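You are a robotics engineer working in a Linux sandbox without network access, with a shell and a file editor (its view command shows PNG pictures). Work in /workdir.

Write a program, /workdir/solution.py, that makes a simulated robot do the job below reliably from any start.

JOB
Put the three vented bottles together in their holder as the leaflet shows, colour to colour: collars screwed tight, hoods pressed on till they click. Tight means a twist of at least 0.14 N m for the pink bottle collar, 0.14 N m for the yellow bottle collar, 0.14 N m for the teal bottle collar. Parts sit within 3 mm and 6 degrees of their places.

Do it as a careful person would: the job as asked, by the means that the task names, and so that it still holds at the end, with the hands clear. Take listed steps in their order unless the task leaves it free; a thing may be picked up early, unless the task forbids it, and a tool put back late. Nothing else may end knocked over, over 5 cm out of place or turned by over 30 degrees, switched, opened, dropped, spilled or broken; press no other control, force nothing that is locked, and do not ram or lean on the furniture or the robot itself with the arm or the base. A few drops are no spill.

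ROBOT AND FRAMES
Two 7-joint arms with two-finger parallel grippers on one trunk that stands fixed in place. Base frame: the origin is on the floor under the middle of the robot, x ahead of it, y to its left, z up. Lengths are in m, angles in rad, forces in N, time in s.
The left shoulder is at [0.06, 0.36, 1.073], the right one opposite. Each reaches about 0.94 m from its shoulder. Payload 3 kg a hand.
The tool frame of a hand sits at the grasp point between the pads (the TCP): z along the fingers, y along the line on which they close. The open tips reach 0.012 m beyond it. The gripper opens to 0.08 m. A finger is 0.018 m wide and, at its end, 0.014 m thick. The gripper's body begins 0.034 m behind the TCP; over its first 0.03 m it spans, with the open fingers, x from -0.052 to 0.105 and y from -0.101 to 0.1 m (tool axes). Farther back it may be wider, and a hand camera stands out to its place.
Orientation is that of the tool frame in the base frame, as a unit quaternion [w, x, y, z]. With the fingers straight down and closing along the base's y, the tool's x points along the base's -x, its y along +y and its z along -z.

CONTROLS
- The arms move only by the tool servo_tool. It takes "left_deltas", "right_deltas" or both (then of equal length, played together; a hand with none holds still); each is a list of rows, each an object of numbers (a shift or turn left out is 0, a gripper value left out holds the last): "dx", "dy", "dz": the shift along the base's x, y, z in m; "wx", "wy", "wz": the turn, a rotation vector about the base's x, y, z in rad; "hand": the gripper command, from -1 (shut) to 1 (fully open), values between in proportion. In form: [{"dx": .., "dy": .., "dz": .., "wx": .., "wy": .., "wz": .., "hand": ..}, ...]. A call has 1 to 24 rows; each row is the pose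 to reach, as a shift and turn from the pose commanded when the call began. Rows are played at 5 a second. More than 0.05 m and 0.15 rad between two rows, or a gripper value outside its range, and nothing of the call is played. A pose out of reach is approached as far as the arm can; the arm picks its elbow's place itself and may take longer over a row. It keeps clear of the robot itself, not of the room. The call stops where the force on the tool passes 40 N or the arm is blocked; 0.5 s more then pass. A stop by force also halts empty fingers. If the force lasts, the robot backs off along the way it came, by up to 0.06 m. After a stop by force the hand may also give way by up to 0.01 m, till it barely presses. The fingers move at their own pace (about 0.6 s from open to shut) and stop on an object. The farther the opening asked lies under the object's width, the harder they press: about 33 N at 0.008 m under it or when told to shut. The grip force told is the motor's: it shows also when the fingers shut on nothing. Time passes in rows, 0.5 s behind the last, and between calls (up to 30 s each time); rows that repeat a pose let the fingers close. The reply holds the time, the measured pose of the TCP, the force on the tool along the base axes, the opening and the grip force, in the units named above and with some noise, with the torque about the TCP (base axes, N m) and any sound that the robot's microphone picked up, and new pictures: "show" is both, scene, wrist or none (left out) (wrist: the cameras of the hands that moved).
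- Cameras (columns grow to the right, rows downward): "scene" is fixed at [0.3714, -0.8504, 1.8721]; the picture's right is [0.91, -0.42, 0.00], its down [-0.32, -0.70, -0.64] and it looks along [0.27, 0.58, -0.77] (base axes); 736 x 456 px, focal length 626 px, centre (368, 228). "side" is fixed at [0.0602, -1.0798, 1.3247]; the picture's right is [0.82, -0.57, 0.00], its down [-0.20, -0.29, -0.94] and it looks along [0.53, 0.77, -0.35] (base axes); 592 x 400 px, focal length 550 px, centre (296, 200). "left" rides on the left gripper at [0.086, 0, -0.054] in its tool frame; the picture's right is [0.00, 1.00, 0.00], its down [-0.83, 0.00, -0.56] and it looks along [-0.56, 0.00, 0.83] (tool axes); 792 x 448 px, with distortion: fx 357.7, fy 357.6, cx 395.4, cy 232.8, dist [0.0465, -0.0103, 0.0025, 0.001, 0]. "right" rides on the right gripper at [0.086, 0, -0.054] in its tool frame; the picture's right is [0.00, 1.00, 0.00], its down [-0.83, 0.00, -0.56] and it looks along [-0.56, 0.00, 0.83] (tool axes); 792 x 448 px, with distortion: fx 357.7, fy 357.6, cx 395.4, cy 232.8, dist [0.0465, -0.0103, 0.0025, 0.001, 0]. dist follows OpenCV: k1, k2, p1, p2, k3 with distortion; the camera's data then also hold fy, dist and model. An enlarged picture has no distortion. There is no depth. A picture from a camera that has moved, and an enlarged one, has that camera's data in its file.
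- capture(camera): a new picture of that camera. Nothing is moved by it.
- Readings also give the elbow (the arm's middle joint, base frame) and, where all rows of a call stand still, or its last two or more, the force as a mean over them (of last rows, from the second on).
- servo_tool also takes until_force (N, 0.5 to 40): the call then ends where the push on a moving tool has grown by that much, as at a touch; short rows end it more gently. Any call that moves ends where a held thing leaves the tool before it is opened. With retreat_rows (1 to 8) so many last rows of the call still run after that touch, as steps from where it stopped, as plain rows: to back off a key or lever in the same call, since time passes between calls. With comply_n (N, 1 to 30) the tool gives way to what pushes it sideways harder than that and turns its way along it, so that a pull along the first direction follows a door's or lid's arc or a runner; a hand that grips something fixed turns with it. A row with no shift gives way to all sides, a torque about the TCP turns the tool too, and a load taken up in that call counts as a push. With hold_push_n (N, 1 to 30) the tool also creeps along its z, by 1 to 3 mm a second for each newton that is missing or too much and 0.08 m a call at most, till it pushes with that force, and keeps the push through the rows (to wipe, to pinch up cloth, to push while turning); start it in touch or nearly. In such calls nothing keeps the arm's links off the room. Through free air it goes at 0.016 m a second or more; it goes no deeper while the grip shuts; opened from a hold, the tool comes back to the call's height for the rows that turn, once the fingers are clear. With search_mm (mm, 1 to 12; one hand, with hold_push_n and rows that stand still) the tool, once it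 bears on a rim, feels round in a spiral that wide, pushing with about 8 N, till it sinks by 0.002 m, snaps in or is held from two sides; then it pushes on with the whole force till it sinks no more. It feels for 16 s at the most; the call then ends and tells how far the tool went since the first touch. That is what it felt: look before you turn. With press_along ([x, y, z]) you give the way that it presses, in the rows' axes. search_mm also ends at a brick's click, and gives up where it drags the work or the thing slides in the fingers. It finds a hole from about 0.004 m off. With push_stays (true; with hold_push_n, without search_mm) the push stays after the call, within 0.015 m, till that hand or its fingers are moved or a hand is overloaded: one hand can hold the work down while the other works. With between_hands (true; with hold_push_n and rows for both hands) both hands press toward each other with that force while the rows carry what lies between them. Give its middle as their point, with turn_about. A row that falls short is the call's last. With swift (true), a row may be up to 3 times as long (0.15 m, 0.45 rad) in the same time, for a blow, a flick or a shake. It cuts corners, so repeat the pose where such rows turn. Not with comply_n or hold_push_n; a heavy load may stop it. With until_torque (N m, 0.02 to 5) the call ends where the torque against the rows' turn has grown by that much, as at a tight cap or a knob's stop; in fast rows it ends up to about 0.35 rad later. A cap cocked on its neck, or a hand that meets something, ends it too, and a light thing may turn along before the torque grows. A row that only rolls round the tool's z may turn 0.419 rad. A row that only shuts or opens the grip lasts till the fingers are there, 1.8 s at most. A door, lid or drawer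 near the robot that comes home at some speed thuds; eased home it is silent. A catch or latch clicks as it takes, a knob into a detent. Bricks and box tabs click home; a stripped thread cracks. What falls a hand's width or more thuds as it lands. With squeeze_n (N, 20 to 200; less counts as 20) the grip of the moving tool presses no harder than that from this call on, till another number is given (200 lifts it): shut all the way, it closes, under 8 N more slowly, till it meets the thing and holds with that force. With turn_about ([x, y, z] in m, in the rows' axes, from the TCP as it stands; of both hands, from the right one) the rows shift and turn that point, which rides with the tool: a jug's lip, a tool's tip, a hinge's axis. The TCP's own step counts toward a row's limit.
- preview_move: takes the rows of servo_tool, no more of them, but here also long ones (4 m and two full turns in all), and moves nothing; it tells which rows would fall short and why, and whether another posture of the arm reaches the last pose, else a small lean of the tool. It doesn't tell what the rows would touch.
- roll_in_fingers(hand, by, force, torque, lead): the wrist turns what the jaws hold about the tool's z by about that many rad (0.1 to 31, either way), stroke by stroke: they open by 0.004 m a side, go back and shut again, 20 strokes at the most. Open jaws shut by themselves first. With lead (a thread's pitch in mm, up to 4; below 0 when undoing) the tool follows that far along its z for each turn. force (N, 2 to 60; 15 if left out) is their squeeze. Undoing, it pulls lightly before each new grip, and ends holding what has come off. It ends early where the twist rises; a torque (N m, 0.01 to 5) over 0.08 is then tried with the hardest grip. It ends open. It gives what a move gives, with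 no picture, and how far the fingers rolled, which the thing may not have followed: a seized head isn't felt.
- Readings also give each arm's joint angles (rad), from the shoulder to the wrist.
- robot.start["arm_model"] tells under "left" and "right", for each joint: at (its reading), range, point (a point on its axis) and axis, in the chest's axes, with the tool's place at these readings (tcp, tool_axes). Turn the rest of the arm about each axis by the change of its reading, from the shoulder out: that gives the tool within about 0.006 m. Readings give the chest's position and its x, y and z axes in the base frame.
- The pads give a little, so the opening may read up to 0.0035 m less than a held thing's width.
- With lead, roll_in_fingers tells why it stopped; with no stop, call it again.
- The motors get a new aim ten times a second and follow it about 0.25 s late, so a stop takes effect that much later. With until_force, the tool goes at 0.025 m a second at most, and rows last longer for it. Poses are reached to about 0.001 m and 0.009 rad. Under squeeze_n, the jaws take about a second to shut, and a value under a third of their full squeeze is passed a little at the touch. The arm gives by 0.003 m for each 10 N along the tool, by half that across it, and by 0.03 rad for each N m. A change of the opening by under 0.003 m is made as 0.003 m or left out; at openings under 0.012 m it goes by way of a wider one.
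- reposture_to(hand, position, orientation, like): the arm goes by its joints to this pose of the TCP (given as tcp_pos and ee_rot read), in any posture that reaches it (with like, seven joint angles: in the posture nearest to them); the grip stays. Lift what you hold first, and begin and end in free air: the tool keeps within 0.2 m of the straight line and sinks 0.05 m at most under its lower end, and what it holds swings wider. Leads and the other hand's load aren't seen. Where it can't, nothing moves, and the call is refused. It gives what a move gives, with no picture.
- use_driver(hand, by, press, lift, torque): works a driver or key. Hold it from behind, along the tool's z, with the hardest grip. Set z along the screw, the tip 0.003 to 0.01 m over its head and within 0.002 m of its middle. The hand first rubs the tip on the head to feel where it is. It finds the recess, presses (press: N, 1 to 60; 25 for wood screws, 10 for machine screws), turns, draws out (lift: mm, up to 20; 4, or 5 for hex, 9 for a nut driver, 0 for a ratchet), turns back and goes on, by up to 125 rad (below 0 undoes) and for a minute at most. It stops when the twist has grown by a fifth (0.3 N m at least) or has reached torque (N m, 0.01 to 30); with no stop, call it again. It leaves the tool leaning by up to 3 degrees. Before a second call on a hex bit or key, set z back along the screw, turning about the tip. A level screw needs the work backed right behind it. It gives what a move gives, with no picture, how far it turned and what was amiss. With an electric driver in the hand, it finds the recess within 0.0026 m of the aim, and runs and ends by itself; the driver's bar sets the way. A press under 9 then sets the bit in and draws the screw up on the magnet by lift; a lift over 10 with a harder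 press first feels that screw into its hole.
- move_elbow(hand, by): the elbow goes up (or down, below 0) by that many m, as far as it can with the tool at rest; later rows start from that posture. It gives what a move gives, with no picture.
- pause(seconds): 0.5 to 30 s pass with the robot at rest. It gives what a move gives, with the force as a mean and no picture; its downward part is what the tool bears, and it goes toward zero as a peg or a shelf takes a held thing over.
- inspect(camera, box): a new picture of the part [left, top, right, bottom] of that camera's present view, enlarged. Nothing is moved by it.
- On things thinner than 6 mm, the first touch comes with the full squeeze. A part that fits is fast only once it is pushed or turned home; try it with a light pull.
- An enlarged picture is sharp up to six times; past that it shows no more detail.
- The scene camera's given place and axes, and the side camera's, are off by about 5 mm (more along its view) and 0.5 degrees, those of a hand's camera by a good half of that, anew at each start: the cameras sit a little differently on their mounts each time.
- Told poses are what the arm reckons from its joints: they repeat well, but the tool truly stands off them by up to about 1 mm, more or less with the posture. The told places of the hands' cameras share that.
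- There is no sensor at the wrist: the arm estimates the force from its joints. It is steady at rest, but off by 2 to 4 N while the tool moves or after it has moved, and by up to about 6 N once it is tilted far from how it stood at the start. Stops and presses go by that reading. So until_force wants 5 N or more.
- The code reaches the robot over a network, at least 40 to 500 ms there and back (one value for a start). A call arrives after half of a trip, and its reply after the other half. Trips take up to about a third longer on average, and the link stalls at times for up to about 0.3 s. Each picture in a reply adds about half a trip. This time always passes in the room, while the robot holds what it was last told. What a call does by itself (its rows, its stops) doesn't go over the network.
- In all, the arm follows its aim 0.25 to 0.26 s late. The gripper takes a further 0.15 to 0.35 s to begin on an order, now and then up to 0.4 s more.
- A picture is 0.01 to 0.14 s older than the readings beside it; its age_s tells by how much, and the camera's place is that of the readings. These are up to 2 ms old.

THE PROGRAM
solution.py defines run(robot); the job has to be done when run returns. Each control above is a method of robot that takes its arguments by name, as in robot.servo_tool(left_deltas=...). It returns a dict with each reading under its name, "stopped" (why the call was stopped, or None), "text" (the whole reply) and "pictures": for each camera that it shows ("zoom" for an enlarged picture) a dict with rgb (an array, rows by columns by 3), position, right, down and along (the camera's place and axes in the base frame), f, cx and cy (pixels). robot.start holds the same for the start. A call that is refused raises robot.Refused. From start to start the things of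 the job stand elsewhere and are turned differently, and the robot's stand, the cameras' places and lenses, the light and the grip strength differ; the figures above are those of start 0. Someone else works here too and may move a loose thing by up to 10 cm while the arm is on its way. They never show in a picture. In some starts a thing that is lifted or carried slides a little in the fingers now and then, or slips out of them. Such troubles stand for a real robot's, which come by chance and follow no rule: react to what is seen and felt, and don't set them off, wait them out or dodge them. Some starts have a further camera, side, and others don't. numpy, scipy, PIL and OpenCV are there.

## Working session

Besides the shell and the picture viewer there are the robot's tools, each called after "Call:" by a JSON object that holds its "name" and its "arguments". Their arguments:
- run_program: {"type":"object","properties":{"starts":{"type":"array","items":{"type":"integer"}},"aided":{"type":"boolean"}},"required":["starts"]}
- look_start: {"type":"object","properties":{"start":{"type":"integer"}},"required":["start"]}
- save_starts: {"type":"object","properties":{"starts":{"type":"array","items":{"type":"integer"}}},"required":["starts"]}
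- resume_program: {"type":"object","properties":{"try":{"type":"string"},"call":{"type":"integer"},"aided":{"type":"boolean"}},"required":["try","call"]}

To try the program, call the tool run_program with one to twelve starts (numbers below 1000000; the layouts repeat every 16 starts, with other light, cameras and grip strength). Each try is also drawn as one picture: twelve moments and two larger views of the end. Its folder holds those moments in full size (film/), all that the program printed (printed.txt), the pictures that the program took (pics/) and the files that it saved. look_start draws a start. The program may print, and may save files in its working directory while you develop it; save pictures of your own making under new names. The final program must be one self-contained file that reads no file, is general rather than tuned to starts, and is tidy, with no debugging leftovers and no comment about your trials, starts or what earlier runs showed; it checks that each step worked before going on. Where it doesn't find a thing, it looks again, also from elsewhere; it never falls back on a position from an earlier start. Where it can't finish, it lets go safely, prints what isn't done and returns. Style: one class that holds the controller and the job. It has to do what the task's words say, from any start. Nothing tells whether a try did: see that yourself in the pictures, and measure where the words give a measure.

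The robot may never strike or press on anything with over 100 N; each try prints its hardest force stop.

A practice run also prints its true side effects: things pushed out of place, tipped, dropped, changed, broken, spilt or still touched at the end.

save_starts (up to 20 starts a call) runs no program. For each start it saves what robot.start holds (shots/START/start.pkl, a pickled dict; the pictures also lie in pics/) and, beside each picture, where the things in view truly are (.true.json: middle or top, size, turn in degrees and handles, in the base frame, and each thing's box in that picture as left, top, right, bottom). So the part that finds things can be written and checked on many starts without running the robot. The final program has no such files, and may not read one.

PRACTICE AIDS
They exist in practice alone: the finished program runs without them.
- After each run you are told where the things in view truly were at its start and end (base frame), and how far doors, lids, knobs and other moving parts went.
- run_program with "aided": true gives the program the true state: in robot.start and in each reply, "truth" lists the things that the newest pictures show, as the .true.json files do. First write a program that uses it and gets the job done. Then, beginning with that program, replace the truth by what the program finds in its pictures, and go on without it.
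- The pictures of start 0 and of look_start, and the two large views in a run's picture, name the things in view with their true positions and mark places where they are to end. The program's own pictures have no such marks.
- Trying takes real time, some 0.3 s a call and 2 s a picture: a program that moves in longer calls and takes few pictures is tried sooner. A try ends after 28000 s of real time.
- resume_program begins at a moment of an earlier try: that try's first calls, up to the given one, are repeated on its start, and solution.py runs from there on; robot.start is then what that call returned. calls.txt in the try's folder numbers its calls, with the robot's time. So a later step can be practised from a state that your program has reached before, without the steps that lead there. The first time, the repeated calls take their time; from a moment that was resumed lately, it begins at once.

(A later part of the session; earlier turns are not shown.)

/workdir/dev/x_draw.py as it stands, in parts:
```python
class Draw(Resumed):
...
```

View /workdir/dev/chk050b.png

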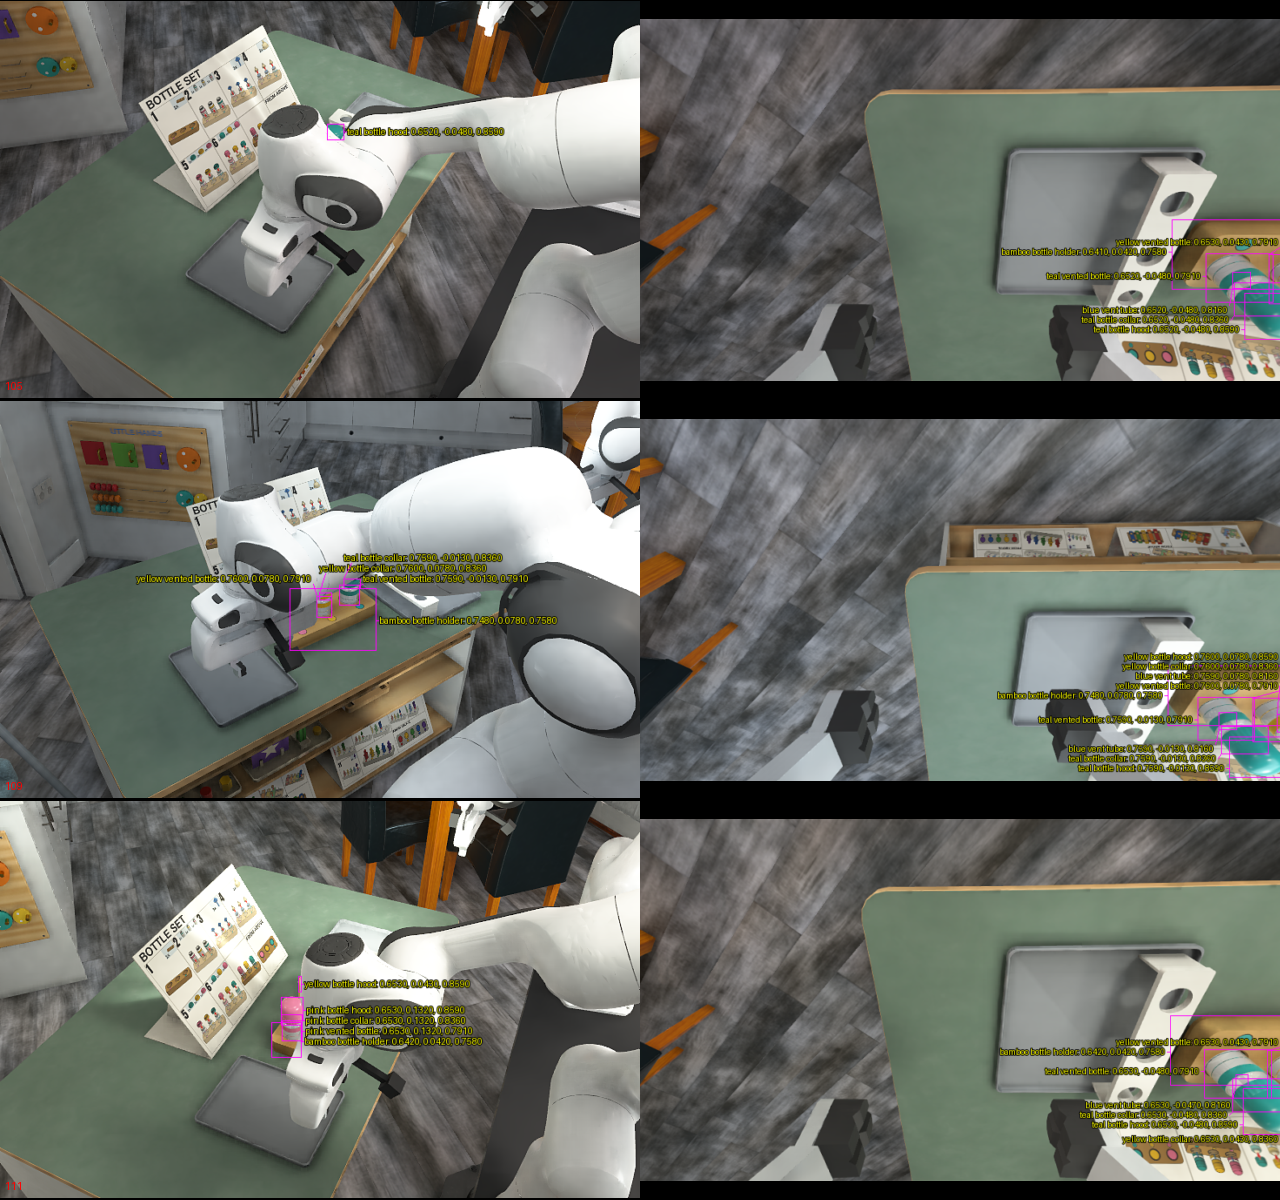

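Call:
{"name": "run_program", "arguments": {"starts": [113,114,115,116,117,118]}}

```text
start 113: the program ran to its end; ended at 898 s after 582 calls; force stops 0; side effects: none; picture: runs/051_start113/film.png
truly, at the start (base frame, m): bamboo bottle holder middle [0.782, 0.113, 0.758], turned -90.0 degrees; pink vented bottle middle [0.752, 0.353, 0.787], turned -90.0 degrees; blue vent tube middle [0.667, -0.112, 0.78], turned -90.0 degrees; latex teat middle [0.667, -0.187, 0.761], turned -90.0 degrees; yellow vented bottle middle [0.837, 0.353, 0.787], turned -90.0 degrees; blue vent tube middle [0.752, -0.112, 0.78], turned -90.0 degrees; latex teat middle [0.752, -0.187, 0.761], turned -90.0 degrees; teal vented bottle middle [0.667, 0.353, 0.787], turned -90.0 degrees; blue vent tube middle [0.837, -0.112, 0.78], turned -90.0 degrees; latex teat middle [0.837, -0.187, 0.761], turned -90.0 degrees; pink bottle collar middle [0.837, -0.265, 0.755], turned -135.0 degrees; pink bottle hood middle [0.837, 0.446, 0.762], turned -135.0 degrees; yellow bottle collar middle [0.667, -0.265, 0.755], turned -135.0 degrees; yellow bottle hood middle [0.752, 0.446, 0.762], turned -135.0 degrees; teal bottle collar middle [0.752, -0.265, 0.755], turned -135.0 degrees; teal bottle hood middle [0.667, 0.446, 0.762], turned -135.0 degrees
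truly, at the end (base frame, m): bamboo bottle holder middle [0.783, 0.113, 0.758], turned -90.0 degrees; pink vented bottle middle [0.795, 0.203, 0.791], turned 25.0 degrees; blue vent tube middle [0.795, 0.113, 0.816], turned -116.0 degrees; latex teat middle [0.795, 0.113, 0.853], turned -69.0 degrees; yellow vented bottle middle [0.795, 0.113, 0.791], turned -112.0 degrees; blue vent tube middle [0.795, 0.203, 0.816], turned 52.0 degrees; latex teat middle [0.795, 0.203, 0.853], turned 10.0 degrees; teal vented bottle middle [0.794, 0.023, 0.791], turned 118.0 degrees; blue vent tube middle [0.794, 0.023, 0.816], turned 129.0 degrees; latex teat middle [0.794, 0.023, 0.853], turned 119.0 degrees; pink bottle collar middle [0.795, 0.203, 0.836], turned 106.0 degrees; pink bottle hood middle [0.795, 0.203, 0.859], turned -177.0 degrees; yellow bottle collar middle [0.795, 0.113, 0.836], turned -33.0 degrees; yellow bottle hood middle [0.795, 0.113, 0.859], turned -91.0 degrees; teal bottle collar middle [0.794, 0.023, 0.836], turned -155.0 degrees; teal bottle hood middle [0.794, 0.023, 0.859], turned -93.0 degrees
pink bottle: done
yellow bottle: done
teal bottle: done

start 114: the program ran to its end; ended at 739 s after 481 calls; force stops 0; side effects: none; picture: runs/051_start114/film.png
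truly, at the start (base frame, m): bamboo bottle holder middle [0.747, 0.084, 0.758], turned -94.0 degrees; pink vented bottle middle [0.716, 0.318, 0.787], turned -90.0 degrees; blue vent tube middle [0.631, -0.148, 0.78], turned -90.0 degrees; latex teat middle [0.631, -0.223, 0.761], turned -90.0 degrees; yellow vented bottle middle [0.801, 0.318, 0.787], turned -90.0 degrees; blue vent tube middle [0.716, -0.148, 0.78], turned -90.0 degrees; latex teat middle [0.716, -0.223, 0.761], turned -90.0 degrees; teal vented bottle middle [0.631, 0.318, 0.787], turned -90.0 degrees; blue vent tube middle [0.801, -0.148, 0.78], turned -90.0 degrees; latex teat middle [0.801, -0.223, 0.761], turned -90.0 degrees; pink bottle collar middle [0.801, -0.301, 0.755], turned -135.0 degrees; pink bottle hood middle [0.801, 0.411, 0.762], turned -135.0 degrees; yellow bottle collar middle [0.631, -0.301, 0.755], turned -135.0 degrees; yellow bottle hood middle [0.716, 0.411, 0.762], turned -135.0 degrees; teal bottle collar middle [0.716, -0.301, 0.755], turned -135.0 degrees; teal bottle hood middle [0.631, 0.411, 0.762], turned -135.0 degrees
truly, at the end (base frame, m): bamboo bottle holder middle [0.747, 0.084, 0.758], turned -94.0 degrees; pink vented bottle middle [0.765, 0.173, 0.791], turned -107.0 degrees; blue vent tube middle [0.765, 0.174, 0.816], turned -102.0 degrees; latex teat middle [0.765, 0.173, 0.853], turned -63.0 degrees; yellow vented bottle middle [0.759, 0.084, 0.791], turned -110.0 degrees; blue vent tube middle [0.759, 0.084, 0.816], turned -92.0 degrees; latex teat middle [0.752, -0.006, 0.853], turned -140.0 degrees; teal vented bottle middle [0.752, -0.006, 0.791], turned -139.0 degrees; blue vent tube middle [0.752, -0.006, 0.816], turned -138.0 degrees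; latex teat middle [0.759, 0.084, 0.853], turned -99.0 degrees; pink bottle collar middle [0.765, 0.173, 0.836], turned 84.0 degrees; pink bottle hood middle [0.765, 0.173, 0.859], turned -90.0 degrees; yellow bottle collar middle [0.759, 0.084, 0.836], turned -27.0 degrees; yellow bottle hood middle [0.759, 0.084, 0.859], turned -179.0 degrees; teal bottle collar middle [0.752, -0.006, 0.836], turned -60.0 degrees; teal bottle hood middle [0.752, -0.006, 0.859], turned -94.0 degrees
pink bottle: done
yellow bottle: done
teal bottle: done

start 115: the program ran to its end; ended at 758 s after 498 calls; force stops 0; side effects: none; picture: runs/051_start115/film.png
truly, at the start (base frame, m): bamboo bottle holder middle [0.711, 0.113, 0.758], turned -90.0 degrees; pink vented bottle middle [0.681, 0.353, 0.787], turned -90.0 degrees; blue vent tube middle [0.596, -0.112, 0.78], turned -90.0 degrees; latex teat middle [0.596, -0.187, 0.761], turned -90.0 degrees; yellow vented bottle middle [0.766, 0.353, 0.787], turned -90.0 degrees; blue vent tube middle [0.681, -0.112, 0.78], turned -90.0 degrees; latex teat middle [0.681, -0.187, 0.761], turned -90.0 degrees; teal vented bottle middle [0.596, 0.353, 0.787], turned -90.0 degrees; blue vent tube middle [0.766, -0.112, 0.78], turned -90.0 degrees; latex teat middle [0.766, -0.187, 0.761], turned -90.0 degrees; pink bottle collar middle [0.766, -0.265, 0.755], turned -135.0 degrees; pink bottle hood middle [0.766, 0.446, 0.762], turned -135.0 degrees; yellow bottle collar middle [0.596, -0.265, 0.755], turned -135.0 degrees; yellow bottle hood middle [0.681, 0.446, 0.762], turned -135.0 degrees; teal bottle collar middle [0.681, -0.265, 0.755], turned -135.0 degrees; teal bottle hood middle [0.596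, 0.446, 0.762], turned -135.0 degrees
truly, at the end (base frame, m): bamboo bottle holder middle [0.712, 0.113, 0.758], turned -90.0 degrees; pink vented bottle middle [0.723, 0.203, 0.791], turned -111.0 degrees; blue vent tube middle [0.723, 0.113, 0.816], turned -156.0 degrees; latex teat middle [0.722, 0.203, 0.853], turned -122.0 degrees; yellow vented bottle middle [0.723, 0.113, 0.791], turned -159.0 degrees; blue vent tube middle [0.723, 0.203, 0.816], turned -108.0 degrees; latex teat middle [0.724, 0.022, 0.853], turned -99.0 degrees; teal vented bottle middle [0.724, 0.023, 0.791], turned -102.0 degrees; blue vent tube middle [0.723, 0.022, 0.816], turned -106.0 degrees; latex teat middle [0.723, 0.113, 0.853], turned -145.0 degrees; pink bottle collar middle [0.723, 0.203, 0.836], turned -56.0 degrees; pink bottle hood middle [0.723, 0.203, 0.859], turned -180.0 degrees; yellow bottle collar middle [0.723, 0.113, 0.836], turned -63.0 degrees; yellow bottle hood middle [0.723, 0.113, 0.859], turned -176.0 degrees; teal bottle collar middle [0.724, 0.022, 0.836], turned 94.0 degrees; teal bottle hood middle [0.724, 0.022, 0.859], turned -91.0 degrees
pink bottle: done
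yellow bottle: done
teal bottle: done

start 116: the program ran to its end; ended at 820 s after 556 calls; force stops 0; side effects: none; picture: runs/051_start116/film.png
truly, at the start (base frame, m): bamboo bottle holder middle [0.782, 0.113, 0.758], turned -90.0 degrees; pink vented bottle middle [0.752, 0.353, 0.787], turned -90.0 degrees; blue vent tube middle [0.667, -0.112, 0.78], turned -90.0 degrees; latex teat middle [0.667, -0.187, 0.761], turned -90.0 degrees; yellow vented bottle middle [0.837, 0.353, 0.787], turned -90.0 degrees; blue vent tube middle [0.752, -0.112, 0.78], turned -90.0 degrees; latex teat middle [0.752, -0.187, 0.761], turned -90.0 degrees; teal vented bottle middle [0.667, 0.353, 0.787], turned -90.0 degrees; blue vent tube middle [0.837, -0.112, 0.78], turned -90.0 degrees; latex teat middle [0.837, -0.187, 0.761], turned -90.0 degrees; pink bottle collar middle [0.837, -0.265, 0.755], turned -135.0 degrees; pink bottle hood middle [0.837, 0.446, 0.762], turned -135.0 degrees; yellow bottle collar middle [0.667, -0.265, 0.755], turned -135.0 degrees; yellow bottle hood middle [0.752, 0.446, 0.762], turned -135.0 degrees; teal bottle collar middle [0.752, -0.265, 0.755], turned -135.0 degrees; teal bottle hood middle [0.667, 0.446, 0.762], turned -135.0 degrees
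truly, at the end (base frame, m): bamboo bottle holder middle [0.783, 0.113, 0.758], turned -90.0 degrees; pink vented bottle middle [0.795, 0.203, 0.791], turned -102.0 degrees; blue vent tube middle [0.794, 0.113, 0.816], turned 92.0 degrees; latex teat middle [0.794, 0.113, 0.853], turned 137.0 degrees; yellow vented bottle middle [0.794, 0.113, 0.791], turned 96.0 degrees; blue vent tube middle [0.795, 0.202, 0.816], turned -73.0 degrees; latex teat middle [0.795, 0.203, 0.853], turned -112.0 degrees; teal vented bottle middle [0.795, 0.023, 0.791], turned -103.0 degrees; blue vent tube middle [0.795, 0.023, 0.816], turned -90.0 degrees; latex teat middle [0.795, 0.023, 0.853], turned -108.0 degrees; pink bottle collar middle [0.795, 0.203, 0.836], turned 85.0 degrees; pink bottle hood middle [0.795, 0.203, 0.859], turned -90.0 degrees; yellow bottle collar middle [0.794, 0.113, 0.836], turned -177.0 degrees; yellow bottle hood middle [0.794, 0.113, 0.859], turned -92.0 degrees; teal bottle collar middle [0.795, 0.023, 0.836], turned -15.0 degrees; teal bottle hood middle [0.795, 0.023, 0.859], turned -93.0 degrees
Setback with a collar: the arm fell short
pink bottle: done
yellow bottle: done
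teal bottle: done

start 117: the program ran to its end; ended at 861 s after 489 calls; force stops 0; side effects: none; picture: runs/051_start117/film.png
truly, at the start (base frame, m): bamboo bottle holder middle [0.57, 0.043, 0.758], turned -90.0 degrees; pink vented bottle middle [0.539, 0.282, 0.787], turned -90.0 degrees; blue vent tube middle [0.455, -0.183, 0.78], turned -90.0 degrees; latex teat middle [0.455, -0.258, 0.761], turned -90.0 degrees; yellow vented bottle middle [0.624, 0.283, 0.787], turned -90.0 degrees; blue vent tube middle [0.54, -0.183, 0.78], turned -90.0 degrees; latex teat middle [0.54, -0.258, 0.761], turned -90.0 degrees; teal vented bottle middle [0.454, 0.282, 0.787], turned -90.0 degrees; blue vent tube middle [0.625, -0.183, 0.78], turned -90.0 degrees; latex teat middle [0.625, -0.258, 0.761], turned -90.0 degrees; pink bottle collar middle [0.625, -0.336, 0.755], turned -135.0 degrees; pink bottle hood middle [0.624, 0.376, 0.762], turned -135.0 degrees; yellow bottle collar middle [0.455, -0.336, 0.755], turned -135.0 degrees; yellow bottle hood middle [0.539, 0.375, 0.762], turned -135.0 degrees; teal bottle collar middle [0.54, -0.336, 0.755], turned -135.0 degrees; teal bottle hood middle [0.454, 0.375, 0.762], turned -135.0 degrees
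truly, at the end (base frame, m): bamboo bottle holder middle [0.571, 0.042, 0.758], turned -90.0 degrees; pink vented bottle middle [0.582, 0.132, 0.791], turned 121.0 degrees; blue vent tube middle [0.583, -0.047, 0.816], turned -100.0 degrees; latex teat middle [0.582, 0.132, 0.853], turned 136.0 degrees; yellow vented bottle middle [0.582, 0.042, 0.791], turned -173.0 degrees; blue vent tube middle [0.582, 0.132, 0.816], turned 126.0 degrees; latex teat middle [0.582, 0.043, 0.853], turned 175.0 degrees; teal vented bottle middle [0.583, -0.047, 0.791], turned -102.0 degrees; blue vent tube middle [0.582, 0.043, 0.816], turned -176.0 degrees; latex teat middle [0.583, -0.047, 0.853], turned -96.0 degrees; pink bottle collar middle [0.582, 0.132, 0.836], turned -158.0 degrees; pink bottle hood middle [0.582, 0.132, 0.859], turned -178.0 degrees; yellow bottle collar middle [0.582, 0.042, 0.836], turned -95.0 degrees; yellow bottle hood middle [0.582, 0.042, 0.859], turned -180.0 degrees; teal bottle collar middle [0.583, -0.047, 0.836], turned -21.0 degrees; teal bottle hood middle [0.583, -0.047, 0.859], turned -178.0 degrees
pink bottle: done
yellow bottle: done
teal bottle: done

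start 118: the program ran to its end; ended at 668 s after 469 calls; force stops 0; side effects: none; picture: runs/051_start118/film.png
truly, at the start (base frame, m): bamboo bottle holder middle [0.677, 0.007, 0.758], turned -90.0 degrees; pink vented bottle middle [0.646, 0.247, 0.787], turned -90.0 degrees; blue vent tube middle [0.561, -0.218, 0.78], turned -90.0 degrees; latex teat middle [0.561, -0.293, 0.761], turned -90.0 degrees; yellow vented bottle middle [0.731, 0.247, 0.787], turned -90.0 degrees; blue vent tube middle [0.646, -0.218, 0.78], turned -90.0 degrees; latex teat middle [0.646, -0.293, 0.761], turned -90.0 degrees; teal vented bottle middle [0.561, 0.247, 0.787], turned -90.0 degrees; blue vent tube middle [0.731, -0.218, 0.78], turned -90.0 degrees; latex teat middle [0.731, -0.293, 0.761], turned -90.0 degrees; pink bottle collar middle [0.731, -0.371, 0.755], turned -135.0 degrees; pink bottle hood middle [0.731, 0.34, 0.762], turned -135.0 degrees; yellow bottle collar middle [0.561, -0.371, 0.755], turned -135.0 degrees; yellow bottle hood middle [0.646, 0.34, 0.762], turned -135.0 degrees; teal bottle collar middle [0.646, -0.371, 0.755], turned -135.0 degrees; teal bottle hood middle [0.561, 0.34, 0.762], turned -135.0 degrees
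truly, at the end (base frame, m): bamboo bottle holder middle [0.678, 0.006, 0.758], turned -91.0 degrees; pink vented bottle middle [0.69, 0.096, 0.791], turned -143.0 degrees; blue vent tube middle [0.69, 0.096, 0.816], turned -137.0 degrees; latex teat middle [0.689, 0.096, 0.853], turned -138.0 degrees; yellow vented bottle middle [0.69, 0.006, 0.791], turned -156.0 degrees; blue vent tube middle [0.689, 0.006, 0.816], turned -153.0 degrees; latex teat middle [0.688, -0.084, 0.853], turned -113.0 degrees; teal vented bottle middle [0.688, -0.084, 0.791], turned -111.0 degrees; blue vent tube middle [0.688, -0.084, 0.816], turned -112.0 degrees; latex teat middle [0.689, 0.006, 0.853], turned -153.0 degrees; pink bottle collar middle [0.69, 0.096, 0.836], turned 55.0 degrees; pink bottle hood middle [0.69, 0.096, 0.859], turned -94.0 degrees; yellow bottle collar middle [0.69, 0.006, 0.836], turned -73.0 degrees; yellow bottle hood middle [0.69, 0.006, 0.859], turned -93.0 degrees; teal bottle collar middle [0.688, -0.084, 0.836], turned -39.0 degrees; teal bottle hood middle [0.688, -0.084, 0.859], turned -100.0 degrees
pink bottle: done
yellow bottle: done
teal bottle: done
```

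```bash
cd /workdir; python3 -c "
from PIL import Image, ImageDraw
import glob
W=Image.new('RGB',(1980,1119))
runs=['050_start105','050_start109','050_start111']+[f'051_start{s}' for s in range(113,119)]
for i,r in enumerate(runs):
    fs=sorted(glob.glob(f'runs/{r}/pics/*.png'))
    im=Image.open(fs[-1]).convert('RGB').resize((660,373))
    ImageDraw.Draw(im).text((5,5),r+' '+fs[-1].split('/')[-1],fill=(255,0,0))
    W.paste(im,((i%3)*660,(i//3)*373))
W.save('dev/chk051.png')
"
```

```text
(no output)
```

View /workdir/dev/chk051.png

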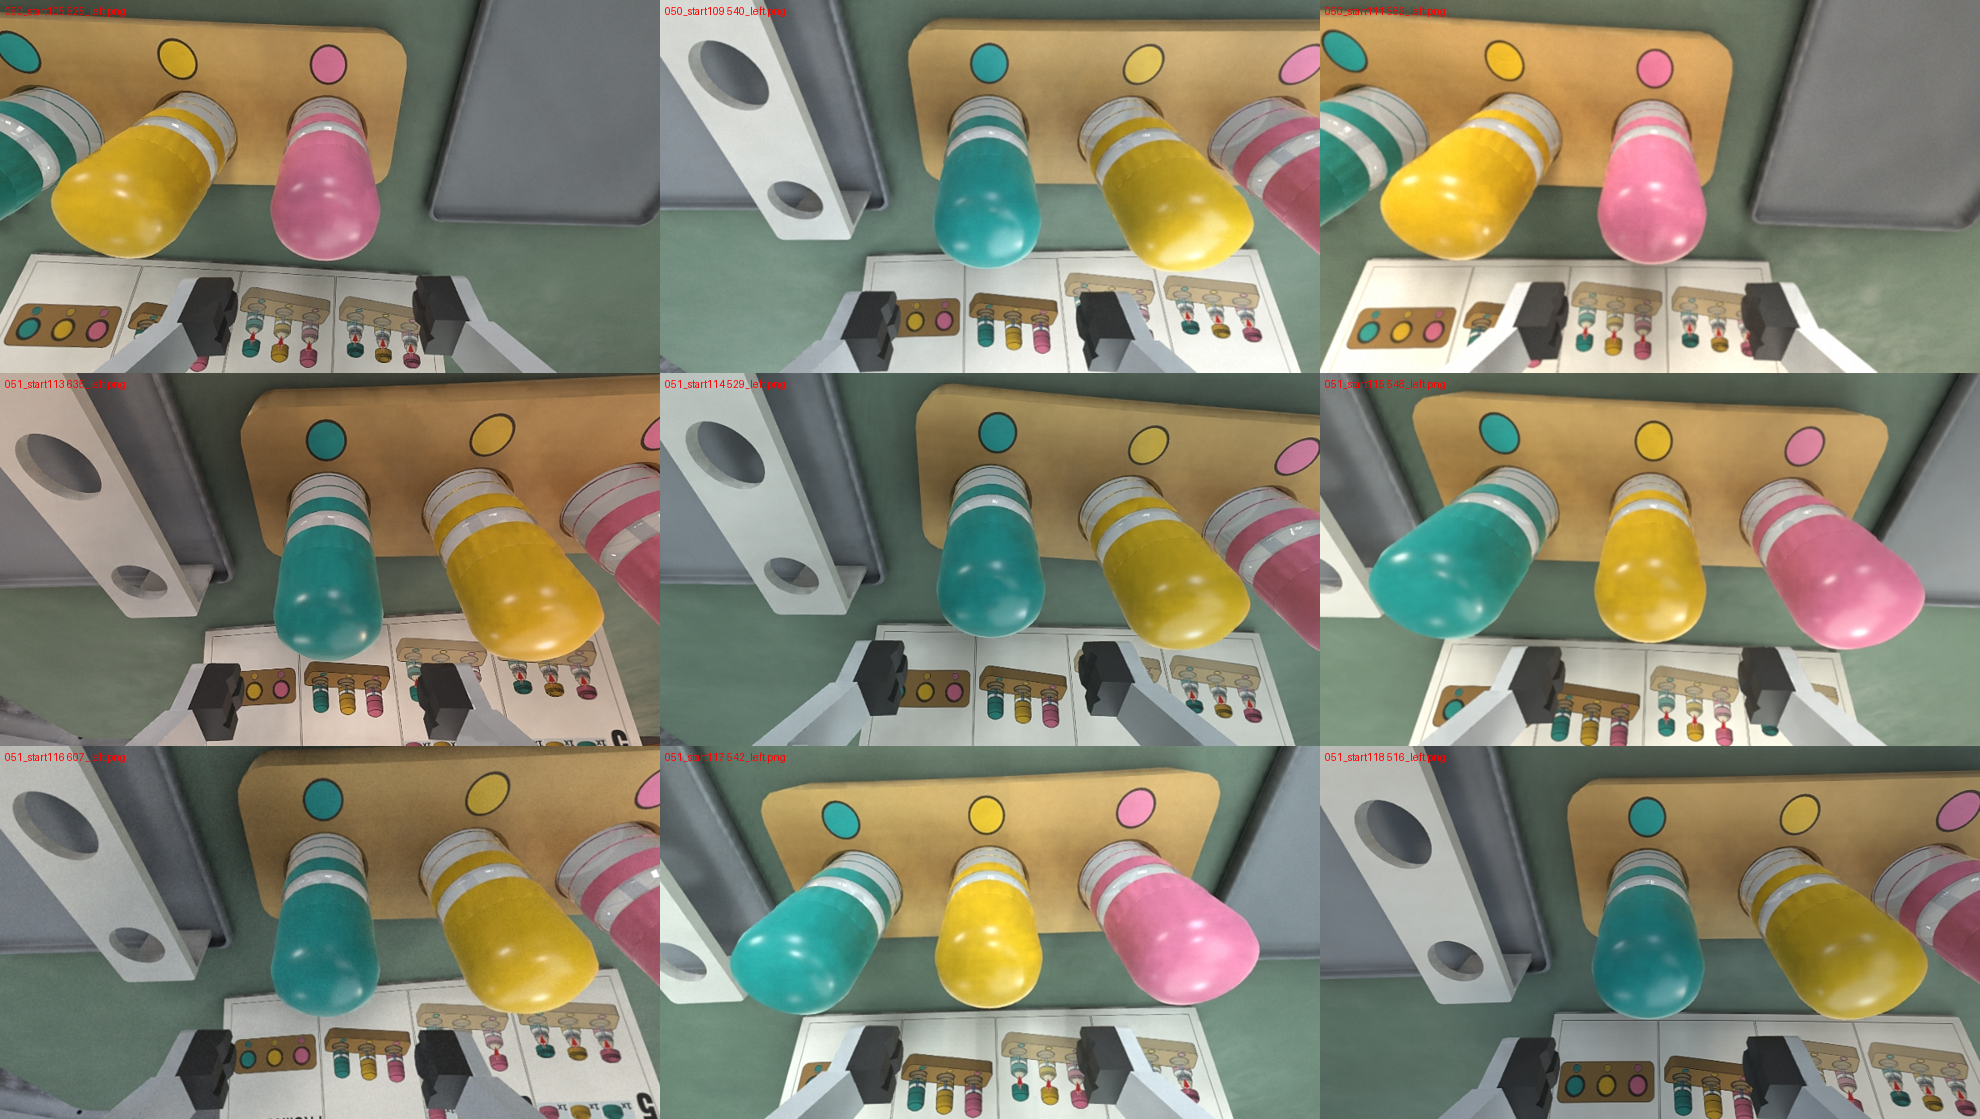

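```bash
cd /workdir; sed -n 1,420p solution.py
```

```text
"""Assemble three vented bottles in their holder, in the order of the leaflet."""
from contextlib import suppress
from functools import cache
from itertools import permutations, product
from types import SimpleNamespace as Record

import cv2
import numpy as np
from scipy.optimize import least_squares
from scipy.spatial.transform import Rotation

HANDS = ("left", "right")
SIDE = {"left": 1.0, "right": -1.0}
COLOURS = ("pink", "yellow", "teal")
STEPS = ("bottle", "vent", "teat", "collar", "hood")
LAID_ON = ("vent", "teat")
UP = np.array([0.0, 0.0, 1.0])

# The arm: shoulder to wrist at full stretch, and the wrist's offsets from the TCP.
ARM_LENGTH, WRIST_BACK, WRIST_ASIDE = 0.719, 0.207, 0.088
# Turn of the hand from the line shoulder-TCP that the last joint allows with a margin.
YAW_RANGE = {"left": (-3.3, 1.6), "right": (-1.6, 3.3)}
TILTS = np.radians([0, 5, 10, -10, 15, 20, -20, 25, 30, -30, 35, 40, -40, 45, -45, 50, -50, 55, -55, 60, -60])
# A hand's camera in tool axes, and the direction in which it sees best past the fingers.
CAMERA_AT, CAMERA_AIM = np.array([0.086, 0.0, -0.054]), np.array([-0.47, 0.0, 0.883])

# Furniture of the job; heights count from the table top.
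TABLE = 0.74
HOLDER_SIZE, HOLDER_TOP = (0.105, 0.275), 0.036
WELL_PITCH, WELL_BACK, DOT_FRONT = 0.09, 0.012, 0.035
TRAYS = ((("vent", "teat", "collar"), (0.268, 0.238)), (("bottle", "hood"), (0.268, 0.198)))
TRAY_FLOOR, TRAY_RIM = 0.004, 0.014
RACK_SIZE, RACK_TOP, RACK_PLATE, RACK_PITCH = (0.25, 0.056), 0.057, 0.004, 0.085
# The leaflet's board: how far its foot is behind the holder; its width, height and run per rise.
LEAFLET_BACK, LEAFLET_WIDTH, LEAFLET_TOP, LEAFLET_LEAN = 0.175, 0.42, 0.25, 0.57
TRAVEL = 0.195

# Each part is round; its origin is the middle of the face that it stands on.
# seat: height of the origin in the holder; entry: way down over what is there already;
# middle: height of its coloured patch; bulk: stacked cylinders (radius, bottom, top);
# grip: height of the pads' contact; gap: jaw opening to approach with;
# held: openings that mean it is in the jaws; pinches: other places to take it (height, radius);
# rights: leans, in degrees, from which it settles upright; rests: leans at which it can lie.
PARTS = {
    "bottle": Record(seat=0.008, entry=0.028, middle=0.058, bulk=((0.026, 0.0, 0.074), (0.02, 0.074, 0.086)),
                     grip=0.080, gap=0.058, held=(0.035, 0.043), squeeze=30, rights=(0,), rests=(90,),
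                     pinches=((0.058, 0.0255), (0.04, 0.0255), (0.08, 0.021), (0.02, 0.0255))),
    "vent": Record(seat=0.094, entry=0.048, middle=-0.002,
                   bulk=((0.004, -0.048, 0.0), (0.0196, -0.005, 0.002), (0.009, 0.0, 0.0135)),
                   grip=0.011, gap=0.034, held=(0.014, 0.021), squeeze=25, rights=(), rests=(72, 90, 137),
                   pinches=((-0.018, 0.006), (-0.03, 0.006), (0.012, 0.01), (-0.042, 0.006))),
    "teat": Record(seat=0.096, entry=0.014, middle=0.011,
                   bulk=((0.0195, 0.0, 0.003), (0.016, 0.0, 0.018), (0.006, 0.0, 0.034)),
                   grip=0.029, gap=0.028, held=(0.003, 0.013), squeeze=20, rights=(0, 10, 20, 30, 40), rests=(118,),
                   pinches=((0.031, 0.008), (0.027, 0.011), (0.023, 0.014), (0.018, 0.016), (0.012, 0.018),
                            (0.004, 0.0195))),
    "collar": Record(seat=0.089, entry=0.041, middle=0.0105, bulk=((0.0255, 0.0, 0.021),),
                     grip=0.010, gap=0.059, held=(0.046, 0.054), squeeze=30, rights=(0, 10, 20, 30, 40), rests=(87,),
                     pinches=((0.009, 0.0255), (0.014, 0.0255), (0.005, 0.0255))),
    "hood": Record(seat=0.1025, entry=0.028, middle=0.016, bulk=((0.025, 0.0, 0.036),),
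                   grip=0.012, gap=0.060, held=(0.043, 0.053), squeeze=20, rights=(0, 10, 20, 30, 38), rests=(86,),
                   pinches=((0.009, 0.025), (0.016, 0.025))),
}
# How far a collar runs down its thread, in m and in rad.
COLLAR_TRAVEL, COLLAR_TURN = 0.004, 9.2
# The jaw opening with which the hand swings back round a collar.
TURNING_GAP = 0.062
# How often the job turns to one part before it gives that part up.
TRIES = 24
# The cost of a plan that can't be carried out.
NO_WAY = 1e3

# Colours, once a picture is balanced on the table top: soft boxes of hue, saturation and
# least brightness. The boxes for GLARE catch what strong light has washed out.
TABLE_TINT = np.array([0.86, 1.0, 0.865])
LIT, GLARE, ANY_HUE = (15, 35), (215, 230), (-2, -1, 400, 401)
CREAM = ((24, 32, 58, 72), (0.08, 0.14, 0.34, 0.41), LIT)
TINTS = {
    "pink": [((305, 320, 356, 365), (0.14, 0.26, 0.7, 0.8), LIT), ((290, 305, 356, 365), (0.06, 0.12, 1, 2), GLARE)],
    "yellow": [((33, 38, 60, 68), (0.57, 0.65, 1, 2), LIT), ((40.5, 43, 60, 68), (0.33, 0.45, 1, 2), LIT),
               ((40, 43, 62, 70), (0.22, 0.28, 1, 2), GLARE)],
    "teal": [((155, 167, 184, 191), (0.22, 0.34, 1, 2), LIT)],
    "blue": [((184, 194, 224, 232), (0.16, 0.3, 1, 2), LIT), ((174, 180, 224, 232), (0.05, 0.11, 0.3, 0.36), GLARE)],
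    "cream": [CREAM],
    "pale": [CREAM, (ANY_HUE, (-2, -1, 0.14, 0.2), GLARE)],
    "table": [((72, 88, 145, 160), (0.06, 0.1, 0.24, 0.3), LIT)],
    "glass": [(ANY_HUE, (-2, -1, 0.09, 0.13), (70, 100))],
}
# Outlines of the round parts as convex pieces, each a list of (radius, height).
PROFILES = {
    "dot": [[(0.010, 0.0)]],
    "bottle": [[(0.023, 0.0), (0.025, 0.003), (0.0253, 0.066), (0.021, 0.074)], [(0.02, 0.074), (0.02, 0.086)]],
    "vent": [[(0.0196, 0.0), (0.0196, 0.0018)], [(0.0087, 0.0018), (0.0087, 0.0128)]],
    "tube": [[(0.0037, -0.048), (0.0037, 0.0)], [(0.0155, -0.0055), (0.0155, 0.0)]],
    "teat": [[(0.0195, 0.0), (0.0195, 0.002)],
             [(0.016, 0.002), (0.016, 0.009), (0.0137, 0.015), (0.0088, 0.020)],
             [(0.0055, 0.020), (0.0055, 0.0306), (0.002, 0.033)]],
    "collar": [[(0.0252, 0.0), (0.0254, 0.015), (0.0245, 0.016)], [(0.0215, 0.016), (0.0215, 0.0207)]],
    "hood": [[(0.0247, 0.0), (0.0249, 0.019), (0.0239, 0.025), (0.022, 0.030), (0.015, 0.034), (0.008, 0.036)]],
}
BAND = [(0.0257, 0.0518), (0.0257, 0.065)]

# The open ends of hollow parts: radius, height and the way along the axis that they face.
MOUTHS = {"collar": ((0.016, 0.0207, 1), (0.0203, 0.0, -1)), "hood": ((0.0224, 0.0, -1),)}

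class Setback(Exception):
    """A step did not work out as expected; the job looks again and retries."""


class BottleJob:
    """The robot's controller and the job."""

    def __init__(self, robot):
        self.robot = robot
        self.readings = dict(robot.start)
        self.aim = {hand: self.pose(hand) for hand in HANDS}
        self.shoulder = {hand: np.array(robot.start["arm_model"][hand]["point"][0])
                         + robot.start["chest position"] for hand in HANDS}
        self.gains = {hand: np.ones(3, np.float32) for hand in HANDS}
        self.mounts = {hand: np.zeros(6) for hand in HANDS}
        self.clicked = self.fell = False
        self.busy, self.load = HANDS[0], None
        self.bad_poses = []
        self.holder = self.layout = self.leaflet = None
        self.slots = {}
        self.trays = []
        self.rack = None
        self.parts = []

    # ------------------------------------------------------------------ motion

    @staticmethod
    def attitude(yaw, tilt, roll=0.0):
        """Tool axes: fingers down, swung forward by tilt and to the left by roll, the whole turned by yaw."""
        c, s, ct, st = np.cos(yaw), np.sin(yaw), np.cos(tilt), np.sin(tilt)
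        level = np.array([[-c * ct, -s, c * st], [-s * ct, c, s * st], [-st, 0.0, -ct]])
        return Rotation.from_rotvec([roll * c, roll * s, 0.0]).as_matrix() @ level if roll else level

    def pose(self, hand):
        w, x, y, z = self.readings[hand + "_ee_rot"]
        return np.array(self.readings[hand + "_tcp_pos"]), Rotation.from_quat([x, y, z, w]).as_matrix()

    def opening(self, hand):
        return self.readings[hand + "_opening"]

    def bearing(self, hand, point):
        return np.arctan2(point[1] - self.shoulder[hand][1], point[0] - self.shoulder[hand][0])

    def unwind(self, hand, point, yaw):
        """The same yaw, counted so that it lies in the last joint's range."""
        middle = self.bearing(hand, point) + np.mean(YAW_RANGE[hand])
        return middle + (yaw - middle + np.pi) % (2 * np.pi) - np.pi

    def angles(self, hand):
        """Yaw, tilt and roll of the commanded pose."""
        point, axes = self.aim[hand]
        return (self.unwind(hand, point, np.arctan2(-axes[0, 1], axes[1, 1])),
                np.arctan2(-axes[2, 0], -axes[2, 2]), np.arcsin(axes[2, 1]))

    def rows(self, hand, poses):
        """Poses as shifts and turns from the commanded pose; a turn may grow past half a circle."""
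        (point, axes), rows, last = self.aim[hand], [], np.zeros(3)
        for place, turned in poses:
            turn = Rotation.from_matrix(turned @ axes.T).as_rotvec()
            if np.linalg.norm(turn - last) > np.pi:
                turn *= 1 - 2 * np.pi / np.linalg.norm(turn)
            rows.append(dict(zip(("dx", "dy", "dz", "wx", "wy", "wz"), np.r_[place - point, turn].tolist())))
            last = turn
        return rows

    def servo(self, hand, poses, gap=None, **options):
        """Play one call through the given poses and keep track of the commanded pose."""
        rows = self.rows(hand, poses)
        if gap is not None:
            rows = [dict(row, hand=gap / 0.04 - 1) for row in rows]
        try:
            reply = self.robot.servo_tool(**{hand + "_deltas": rows}, **options)
        except self.robot.Refused as refusal:
            raise Setback(str(refusal)) from refusal
        self.readings.update(reply)
        self.clicked |= "snap" in reply["text"]
        measured, asked = self.pose(hand), poses[-1]
        miss = measured[0] - asked[0]
        twist = Rotation.from_matrix(measured[1] @ asked[1].T).as_rotvec()
        if reply["stopped"] or "hold_push_n" in options or np.linalg.norm(np.r_[miss, twist / 8]) > 0.004:
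            self.aim[hand] = measured
        else:
            self.aim[hand] = asked[0] + 0.3 * miss, Rotation.from_rotvec(0.3 * twist).as_matrix() @ asked[1]
        return reply

    def way(self, hand, goals, step, swing):
        """Poses at even steps along straight lines through goals: point, yaw, tilt and, if any, roll."""
        here, poses = np.r_[self.aim[hand][0], self.angles(hand)], []
        for goal in goals:
            there = np.pad(np.hstack(goal), (0, 4 - len(goal)))
            count = int(max(np.linalg.norm((there - here)[:3]) / step, np.abs(there - here)[3:].sum() / swing)) + 1
            poses += [(place[:3], self.attitude(*place[3:])) for place in np.linspace(here, there, count + 1)[1:]]
            here = there
        return poses

    def is_at(self, hand, point, axes, within):
        there, turned = self.pose(hand)
        return max(np.linalg.norm(there - point), Rotation.from_matrix(turned.T @ axes).magnitude() / 16) < within

    def move(self, hand, *goals, gap=None, step=0.04, **options):
        """Go through goals as far as the arm follows; returns why the robot stopped it, if it did."""
        poses = self.way(hand, goals, step, 0.14)
        while poses:
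            batch, poses = poses[:22], poses[22:]
            stopped = self.servo(hand, batch, gap, **options)["stopped"]
            if stopped or not self.is_at(hand, *batch[-1], 0.009):
                return stopped
        return None

    def arrive(self, hand, *goals, **options):
        """Move through goals; a last one that is blocked or out of reach is noted as a bad pose."""
        point, wanted = goals[-1][0], self.attitude(*goals[-1][1:])
        for way in (goals, goals[-1:]):
            stopped = self.move(hand, *way, **options)
            if stopped:
                break
            if self.is_at(hand, point, wanted, 0.004):
                return
        self.bad_poses.append((hand, point, wanted))
        raise Setback(stopped or "the arm fell short")

    def shift(self, hand, by, **options):
        return self.move(hand, (self.aim[hand][0] + by, *self.angles(hand)), **options)

    @staticmethod
    def route(start, end):
        """The goals that lead from one goal to another: up to the travel height, across and down."""
        height = TABLE + TRAVEL + 0.07 * max(abs(start[2]) - 0.3, abs(end[2]) - 0.3, 0)
        if np.linalg.norm((end[0] - start[0])[:2]) < 0.02 and np.abs(np.subtract(end[1:], start[1:])).sum() < 0.1:
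            return [end]
        return [(np.r_[point[:2], height], *angles) for point, *angles in (start, end)
                if point[2] < height - 0.01] + [end]

    def travel(self, hand, point, yaw, tilt, roll=0.0, gap=None):
        """Go to a pose over the top of everything; an arm that sticks on the way starts afresh."""
        for afresh in (False, True):
            if afresh:
                self.regroup(hand)
            goals = self.route((self.aim[hand][0], *self.angles(hand)), (point, yaw, tilt, roll))
            stopped = self.move(hand, *goals, gap=gap)
            if stopped:
                raise Setback(stopped)
            if self.is_at(hand, point, self.attitude(yaw, tilt, roll), 0.02):
                break

    def out_of_reach(self, hand, stops):
        """The first of the planned poses that the robot says the arm would not get to, if there is one."""
        goals = [(self.aim[hand][0], *self.angles(hand))]
        for stop in stops:
            goals += self.route(goals[-1], (stop.point, stop.yaw, stop.tilt, stop.roll))
            pose = hand, stop.point, self.attitude(stop.yaw, stop.tilt, stop.roll)
            rows = {hand + "_deltas": self.rows(hand, self.way(hand, goals[1:], 0.5, 0.8))}
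            with suppress(self.robot.Refused):
                if not self.failures(*pose) and "fall short" in self.robot.preview_move(**rows)["text"]:
                    return pose
        return None

    def check_way(self, hand, *stops):
        """Clear the way and see that the arm gets to each planned pose, if need be from a fresh posture."""
        self.take_turn(hand)
        if self.out_of_reach(hand, stops):
            self.regroup(hand)
            if pose := self.out_of_reach(hand, stops):
                self.bad_poses += 4 * [pose]
                raise Setback("it is out of reach that way")

    def failures(self, hand, point, axes):
        return sum(hand == other and np.linalg.norm(point - there) < 0.03 and np.trace(axes.T @ turned) > 2.9
                   for other, there, turned in self.bad_poses)

    def jaws(self, hand, gap, **options):
        return self.servo(hand, [self.aim[hand]], gap, **options)

    def ease_off(self, hand):
        """A steady push leaves the commanded pose below the tool; a short rise with open jaws takes that up."""
        self.shift(hand, 0.012 * UP)
        self.aim[hand] = self.pose(hand)

    def rest_place(self, hand):
        return np.r_[self.shoulder[hand][:2] + [0.36, 0.08 * SIDE[hand]], TABLE + 0.3]

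    def regroup(self, hand):
        """Rise, and let the robot bring the arm to its rest place in a posture like its first."""
        self.shift(hand, max(TABLE + 0.3 - self.aim[hand][0][2], 0) * UP)
        with suppress(self.robot.Refused):
            self.readings.update(self.robot.reposture_to(hand=hand, position=self.rest_place(hand).tolist(),
                                                         orientation=[0, 0, 1, 0],
                                                         like=self.robot.start[hand + "_joint angles"]))
            self.aim[hand] = self.pose(hand)

    def park(self, hand):
        """Take the hand out of the other's way."""
        if np.linalg.norm(self.aim[hand][0] - self.rest_place(hand)) > 0.03:
            self.travel(hand, self.rest_place(hand), 0.0, 0.0)

    def take_turn(self, hand):
        self.busy = hand
        self.park(HANDS[1 - HANDS.index(hand)])

    # ---------------------------------------------------------------- pictures

    def look(self, hand):
        """Take a picture with a hand's camera."""
        reply = self.robot.capture(camera=hand)
        self.readings.update(reply)
        return self.read_view(hand, reply["pictures"][hand])

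    def read_view(self, hand, picture):
        """Balance a picture's colours, and note its camera and where the fingers hide it."""
        rgb = cv2.GaussianBlur(picture["rgb"].astype(np.float32), (0, 0), 0.7) + 0.5
        logs = np.log(rgb[::4, ::4].reshape(-1, 3))
        green = logs[:, 1] - logs[:, ::2].mean(axis=1)
        table = ((green > 0.08) & (green < 0.3) & (np.abs(logs[:, 0] - logs[:, 2]) < 0.4)
                 & (logs[:, 1] > np.log(50)) & (logs[:, 1] < np.log(240)))
        if table.mean() > 0.08:
            tint = np.exp(np.median(logs[table] - logs[table, 1:2], axis=0))
            self.gains[hand] = (TABLE_TINT / tint).astype(np.float32)
        balanced = rgb * self.gains[hand]
        burnt = (rgb.min(axis=2) > 210) & (np.ptp(rgb, axis=2) < np.ptp(balanced, axis=2))
        rgb = np.where(burnt[..., None], rgb, balanced)
        view = Record(hand=hand, tool=self.pose(hand), rgb=rgb, hsv=cv2.cvtColor(rgb, cv2.COLOR_RGB2HSV), maps={},
                      told=(np.array(picture["position"]),
                            np.array([picture[name] for name in ("right", "down", "along")]).T),
                      focal=np.array([picture["f"], picture.get("fy", picture["f"])]),
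                      centre=np.array([picture["cx"], picture["cy"]]),
                      dist=np.array(picture.get("dist", np.zeros(5))),
                      clear=np.zeros(rgb.shape[:2], np.float32))
        self.mount(view, self.mounts[hand])
        view.clear[2:-2, 2:-2] = 1
        point, axes = view.tool
        for side in (-1, 1):
            finger = np.array([(x, side * (self.opening(hand) / 2 + y), z) for x in (-0.0095, 0.0095)
                               for z, inner, outer in ((0.012, 0, 0.015), (-0.01, 0, 0.018), (-0.036, 0.012, 0.042))
                               for y in (inner, outer)])
            pixels = self.project(view, point + finger @ axes.T)
            cv2.fillConvexPoly(view.clear, cv2.convexHull(pixels.astype(np.int32)), 0)
        return view

    @staticmethod
    def mount(view, error):
        """Place a view's camera, given how far it is shifted and turned on its mount."""
        origin, axes = view.told
        view.origin, view.axes = origin + axes @ error[:3], axes @ Rotation.from_rotvec(error[3:]).as_matrix()

    @staticmethod
    def project(view, points):
        local = (points - view.origin) @ view.axes
        x, y = np.moveaxis(np.clip(local[..., :2] / np.maximum(local[..., 2:], 0.01), -1.6, 1.6), -1, 0)
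        k1, k2, p1, p2, k3 = view.dist
        square = x * x + y * y
        scale = 1 + square * (k1 + square * (k2 + square * k3))
        return view.centre + view.focal * np.stack(
            [x * scale + 2 * p1 * x * y + p2 * (square + 2 * x * x),
             y * scale + 2 * p2 * x * y + p1 * (square + 2 * y * y)], axis=-1)

    @staticmethod
    def cast(view, pixels, height):
        """Where the rays through pixels meet a level plane."""
        plain = cv2.undistortPoints(((pixels - view.centre) / view.focal)[:, None], np.eye(3), view.dist)[:, 0]
        rays = np.c_[plain, np.ones(len(plain))] @ view.axes.T
        return view.origin + rays * (height - view.origin[2]) / np.minimum(rays[:, 2:], -0.05)

    @staticmethod
    def sample(image, pixels):
        return cv2.remap(image, np.atleast_3d(pixels - 0.5).astype(np.float32), None, cv2.INTER_LINEAR)

    def tint_maps(self, view, tint):
        """How well each pixel fits a colour, from 0 to 1; for cream also with the glare added."""
        if tint == "not table":
            return [1 - self.tint_maps(view, "table")[0]]
        names = ("cream", "pale") if tint == "cream" else (tint,)
        hue, saturation, value = np.moveaxis(view.hsv, -1, 0)
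        for name in names:
            if name not in view.maps:
                view.maps[name] = np.max(
                    [np.interp(hue, hues, (0, 1, 1, 0)) * np.interp(saturation, saturations, (0, 1, 1, 0))
                     * np.interp(value, values, (0, 1)) for hues, saturations, values in TINTS[name]],
                    axis=0).astype(np.float32)
        return [view.maps[name] for name in names]

    # ------------------------------------------------------------ model fitting

    @staticmethod
    def frame(axis):
        """Axes whose z is the given direction."""
        across = np.cross(np.eye(3)[np.argmin(np.abs(axis))], axis)
        across /= np.linalg.norm(across)
        return np.array([across, np.cross(axis, across), axis]).T

    @staticmethod
    def lathe(profile, turns=np.linspace(0, 2 * np.pi, 48, endpoint=False)):
        return np.concatenate([np.c_[r * np.cos(turns), r * np.sin(turns), np.full(len(turns), z)]
                               for r, z in profile])

    @staticmethod
    def tint_of(thing):
        return {"vent": "blue", "teat": "cream", "furniture": "not table"}.get(thing.kind, thing.colour)

    def loops(self, view, thing):
        """The closed outlines that a thing shows in a view, each with its colour."""
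        tint, loops = self.tint_of(thing), []
        solids = [thing.corners] if thing.kind == "furniture" else list(map(self.lathe, PROFILES[thing.kind]))
        if thing.kind == "vent" and thing.bare:
            solids += [self.lathe(piece) for piece in PROFILES["tube"]]
        if thing.kind == "hood" and thing.well:
            drop = PARTS["hood"].seat - PARTS["collar"].seat + COLLAR_TRAVEL
            solids.append(self.lathe(PROFILES["collar"][0]) - drop * UP)
        if thing.kind == "bottle":
            x, y, _ = (view.origin - thing.at) @ thing.axes
            half = np.arccos(min(BAND[0][0] / np.hypot(x, y), 0.9))
            turns = np.arctan2(y, x) + np.linspace(-half, half, 25)
            band = np.r_[self.lathe(BAND[:1], turns), self.lathe(BAND[1:], turns[::-1])]
            loops, tint = [(thing.at + band @ thing.axes.T, tint)], "glass"
        for solid in solids:
            points = thing.at + solid @ thing.axes.T
```

```bash
cd /workdir; head -5 runs/051_start116/calls.txt | cut -c1-250; echo; for r in runs/050_start* runs/051_start*; do echo "$r calls=$(wc -l < $r/calls.txt) hits=$(grep -ciE 'thud|slip|slid|crack|left the|fell|drop' $r/calls.txt) same=$(cmp -s $r/solution.py solution.py && echo yes || echo NO)"; done; cat runs/05[01]_start*/calls.txt | sed -E 's/[-0-9.]+//g' | cut -c1-110 | sort | uniq -c | sort -rn | head -20
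```

```text
1 2.0 s servo_tool
2 3.6 s servo_tool
3 3.7 s capture
4 5.1 s servo_tool
5 5.2 s capture

runs/050_start103 calls=472 hits=0 same=yes
runs/050_start104 calls=514 hits=0 same=yes
runs/050_start105 calls=476 hits=0 same=yes
runs/050_start106 calls=501 hits=0 same=yes
runs/050_start107 calls=466 hits=0 same=yes
runs/050_start108 calls=470 hits=0 same=yes
runs/050_start109 calls=490 hits=0 same=yes
runs/050_start110 calls=466 hits=0 same=yes
runs/050_start111 calls=530 hits=0 same=yes
runs/050_start112 calls=499 hits=0 same=yes
runs/051_start113 calls=582 hits=0 same=yes
runs/051_start114 calls=481 hits=0 same=yes
runs/051_start115 calls=498 hits=0 same=yes
runs/051_start116 calls=556 hits=0 same=yes
runs/051_start117 calls=489 hits=0 same=yes
runs/051_start118 calls=469 hits=0 same=yes
   5672   s servo_tool
   1677   s capture
    608   s preview_move
      2   s reposture_to
```

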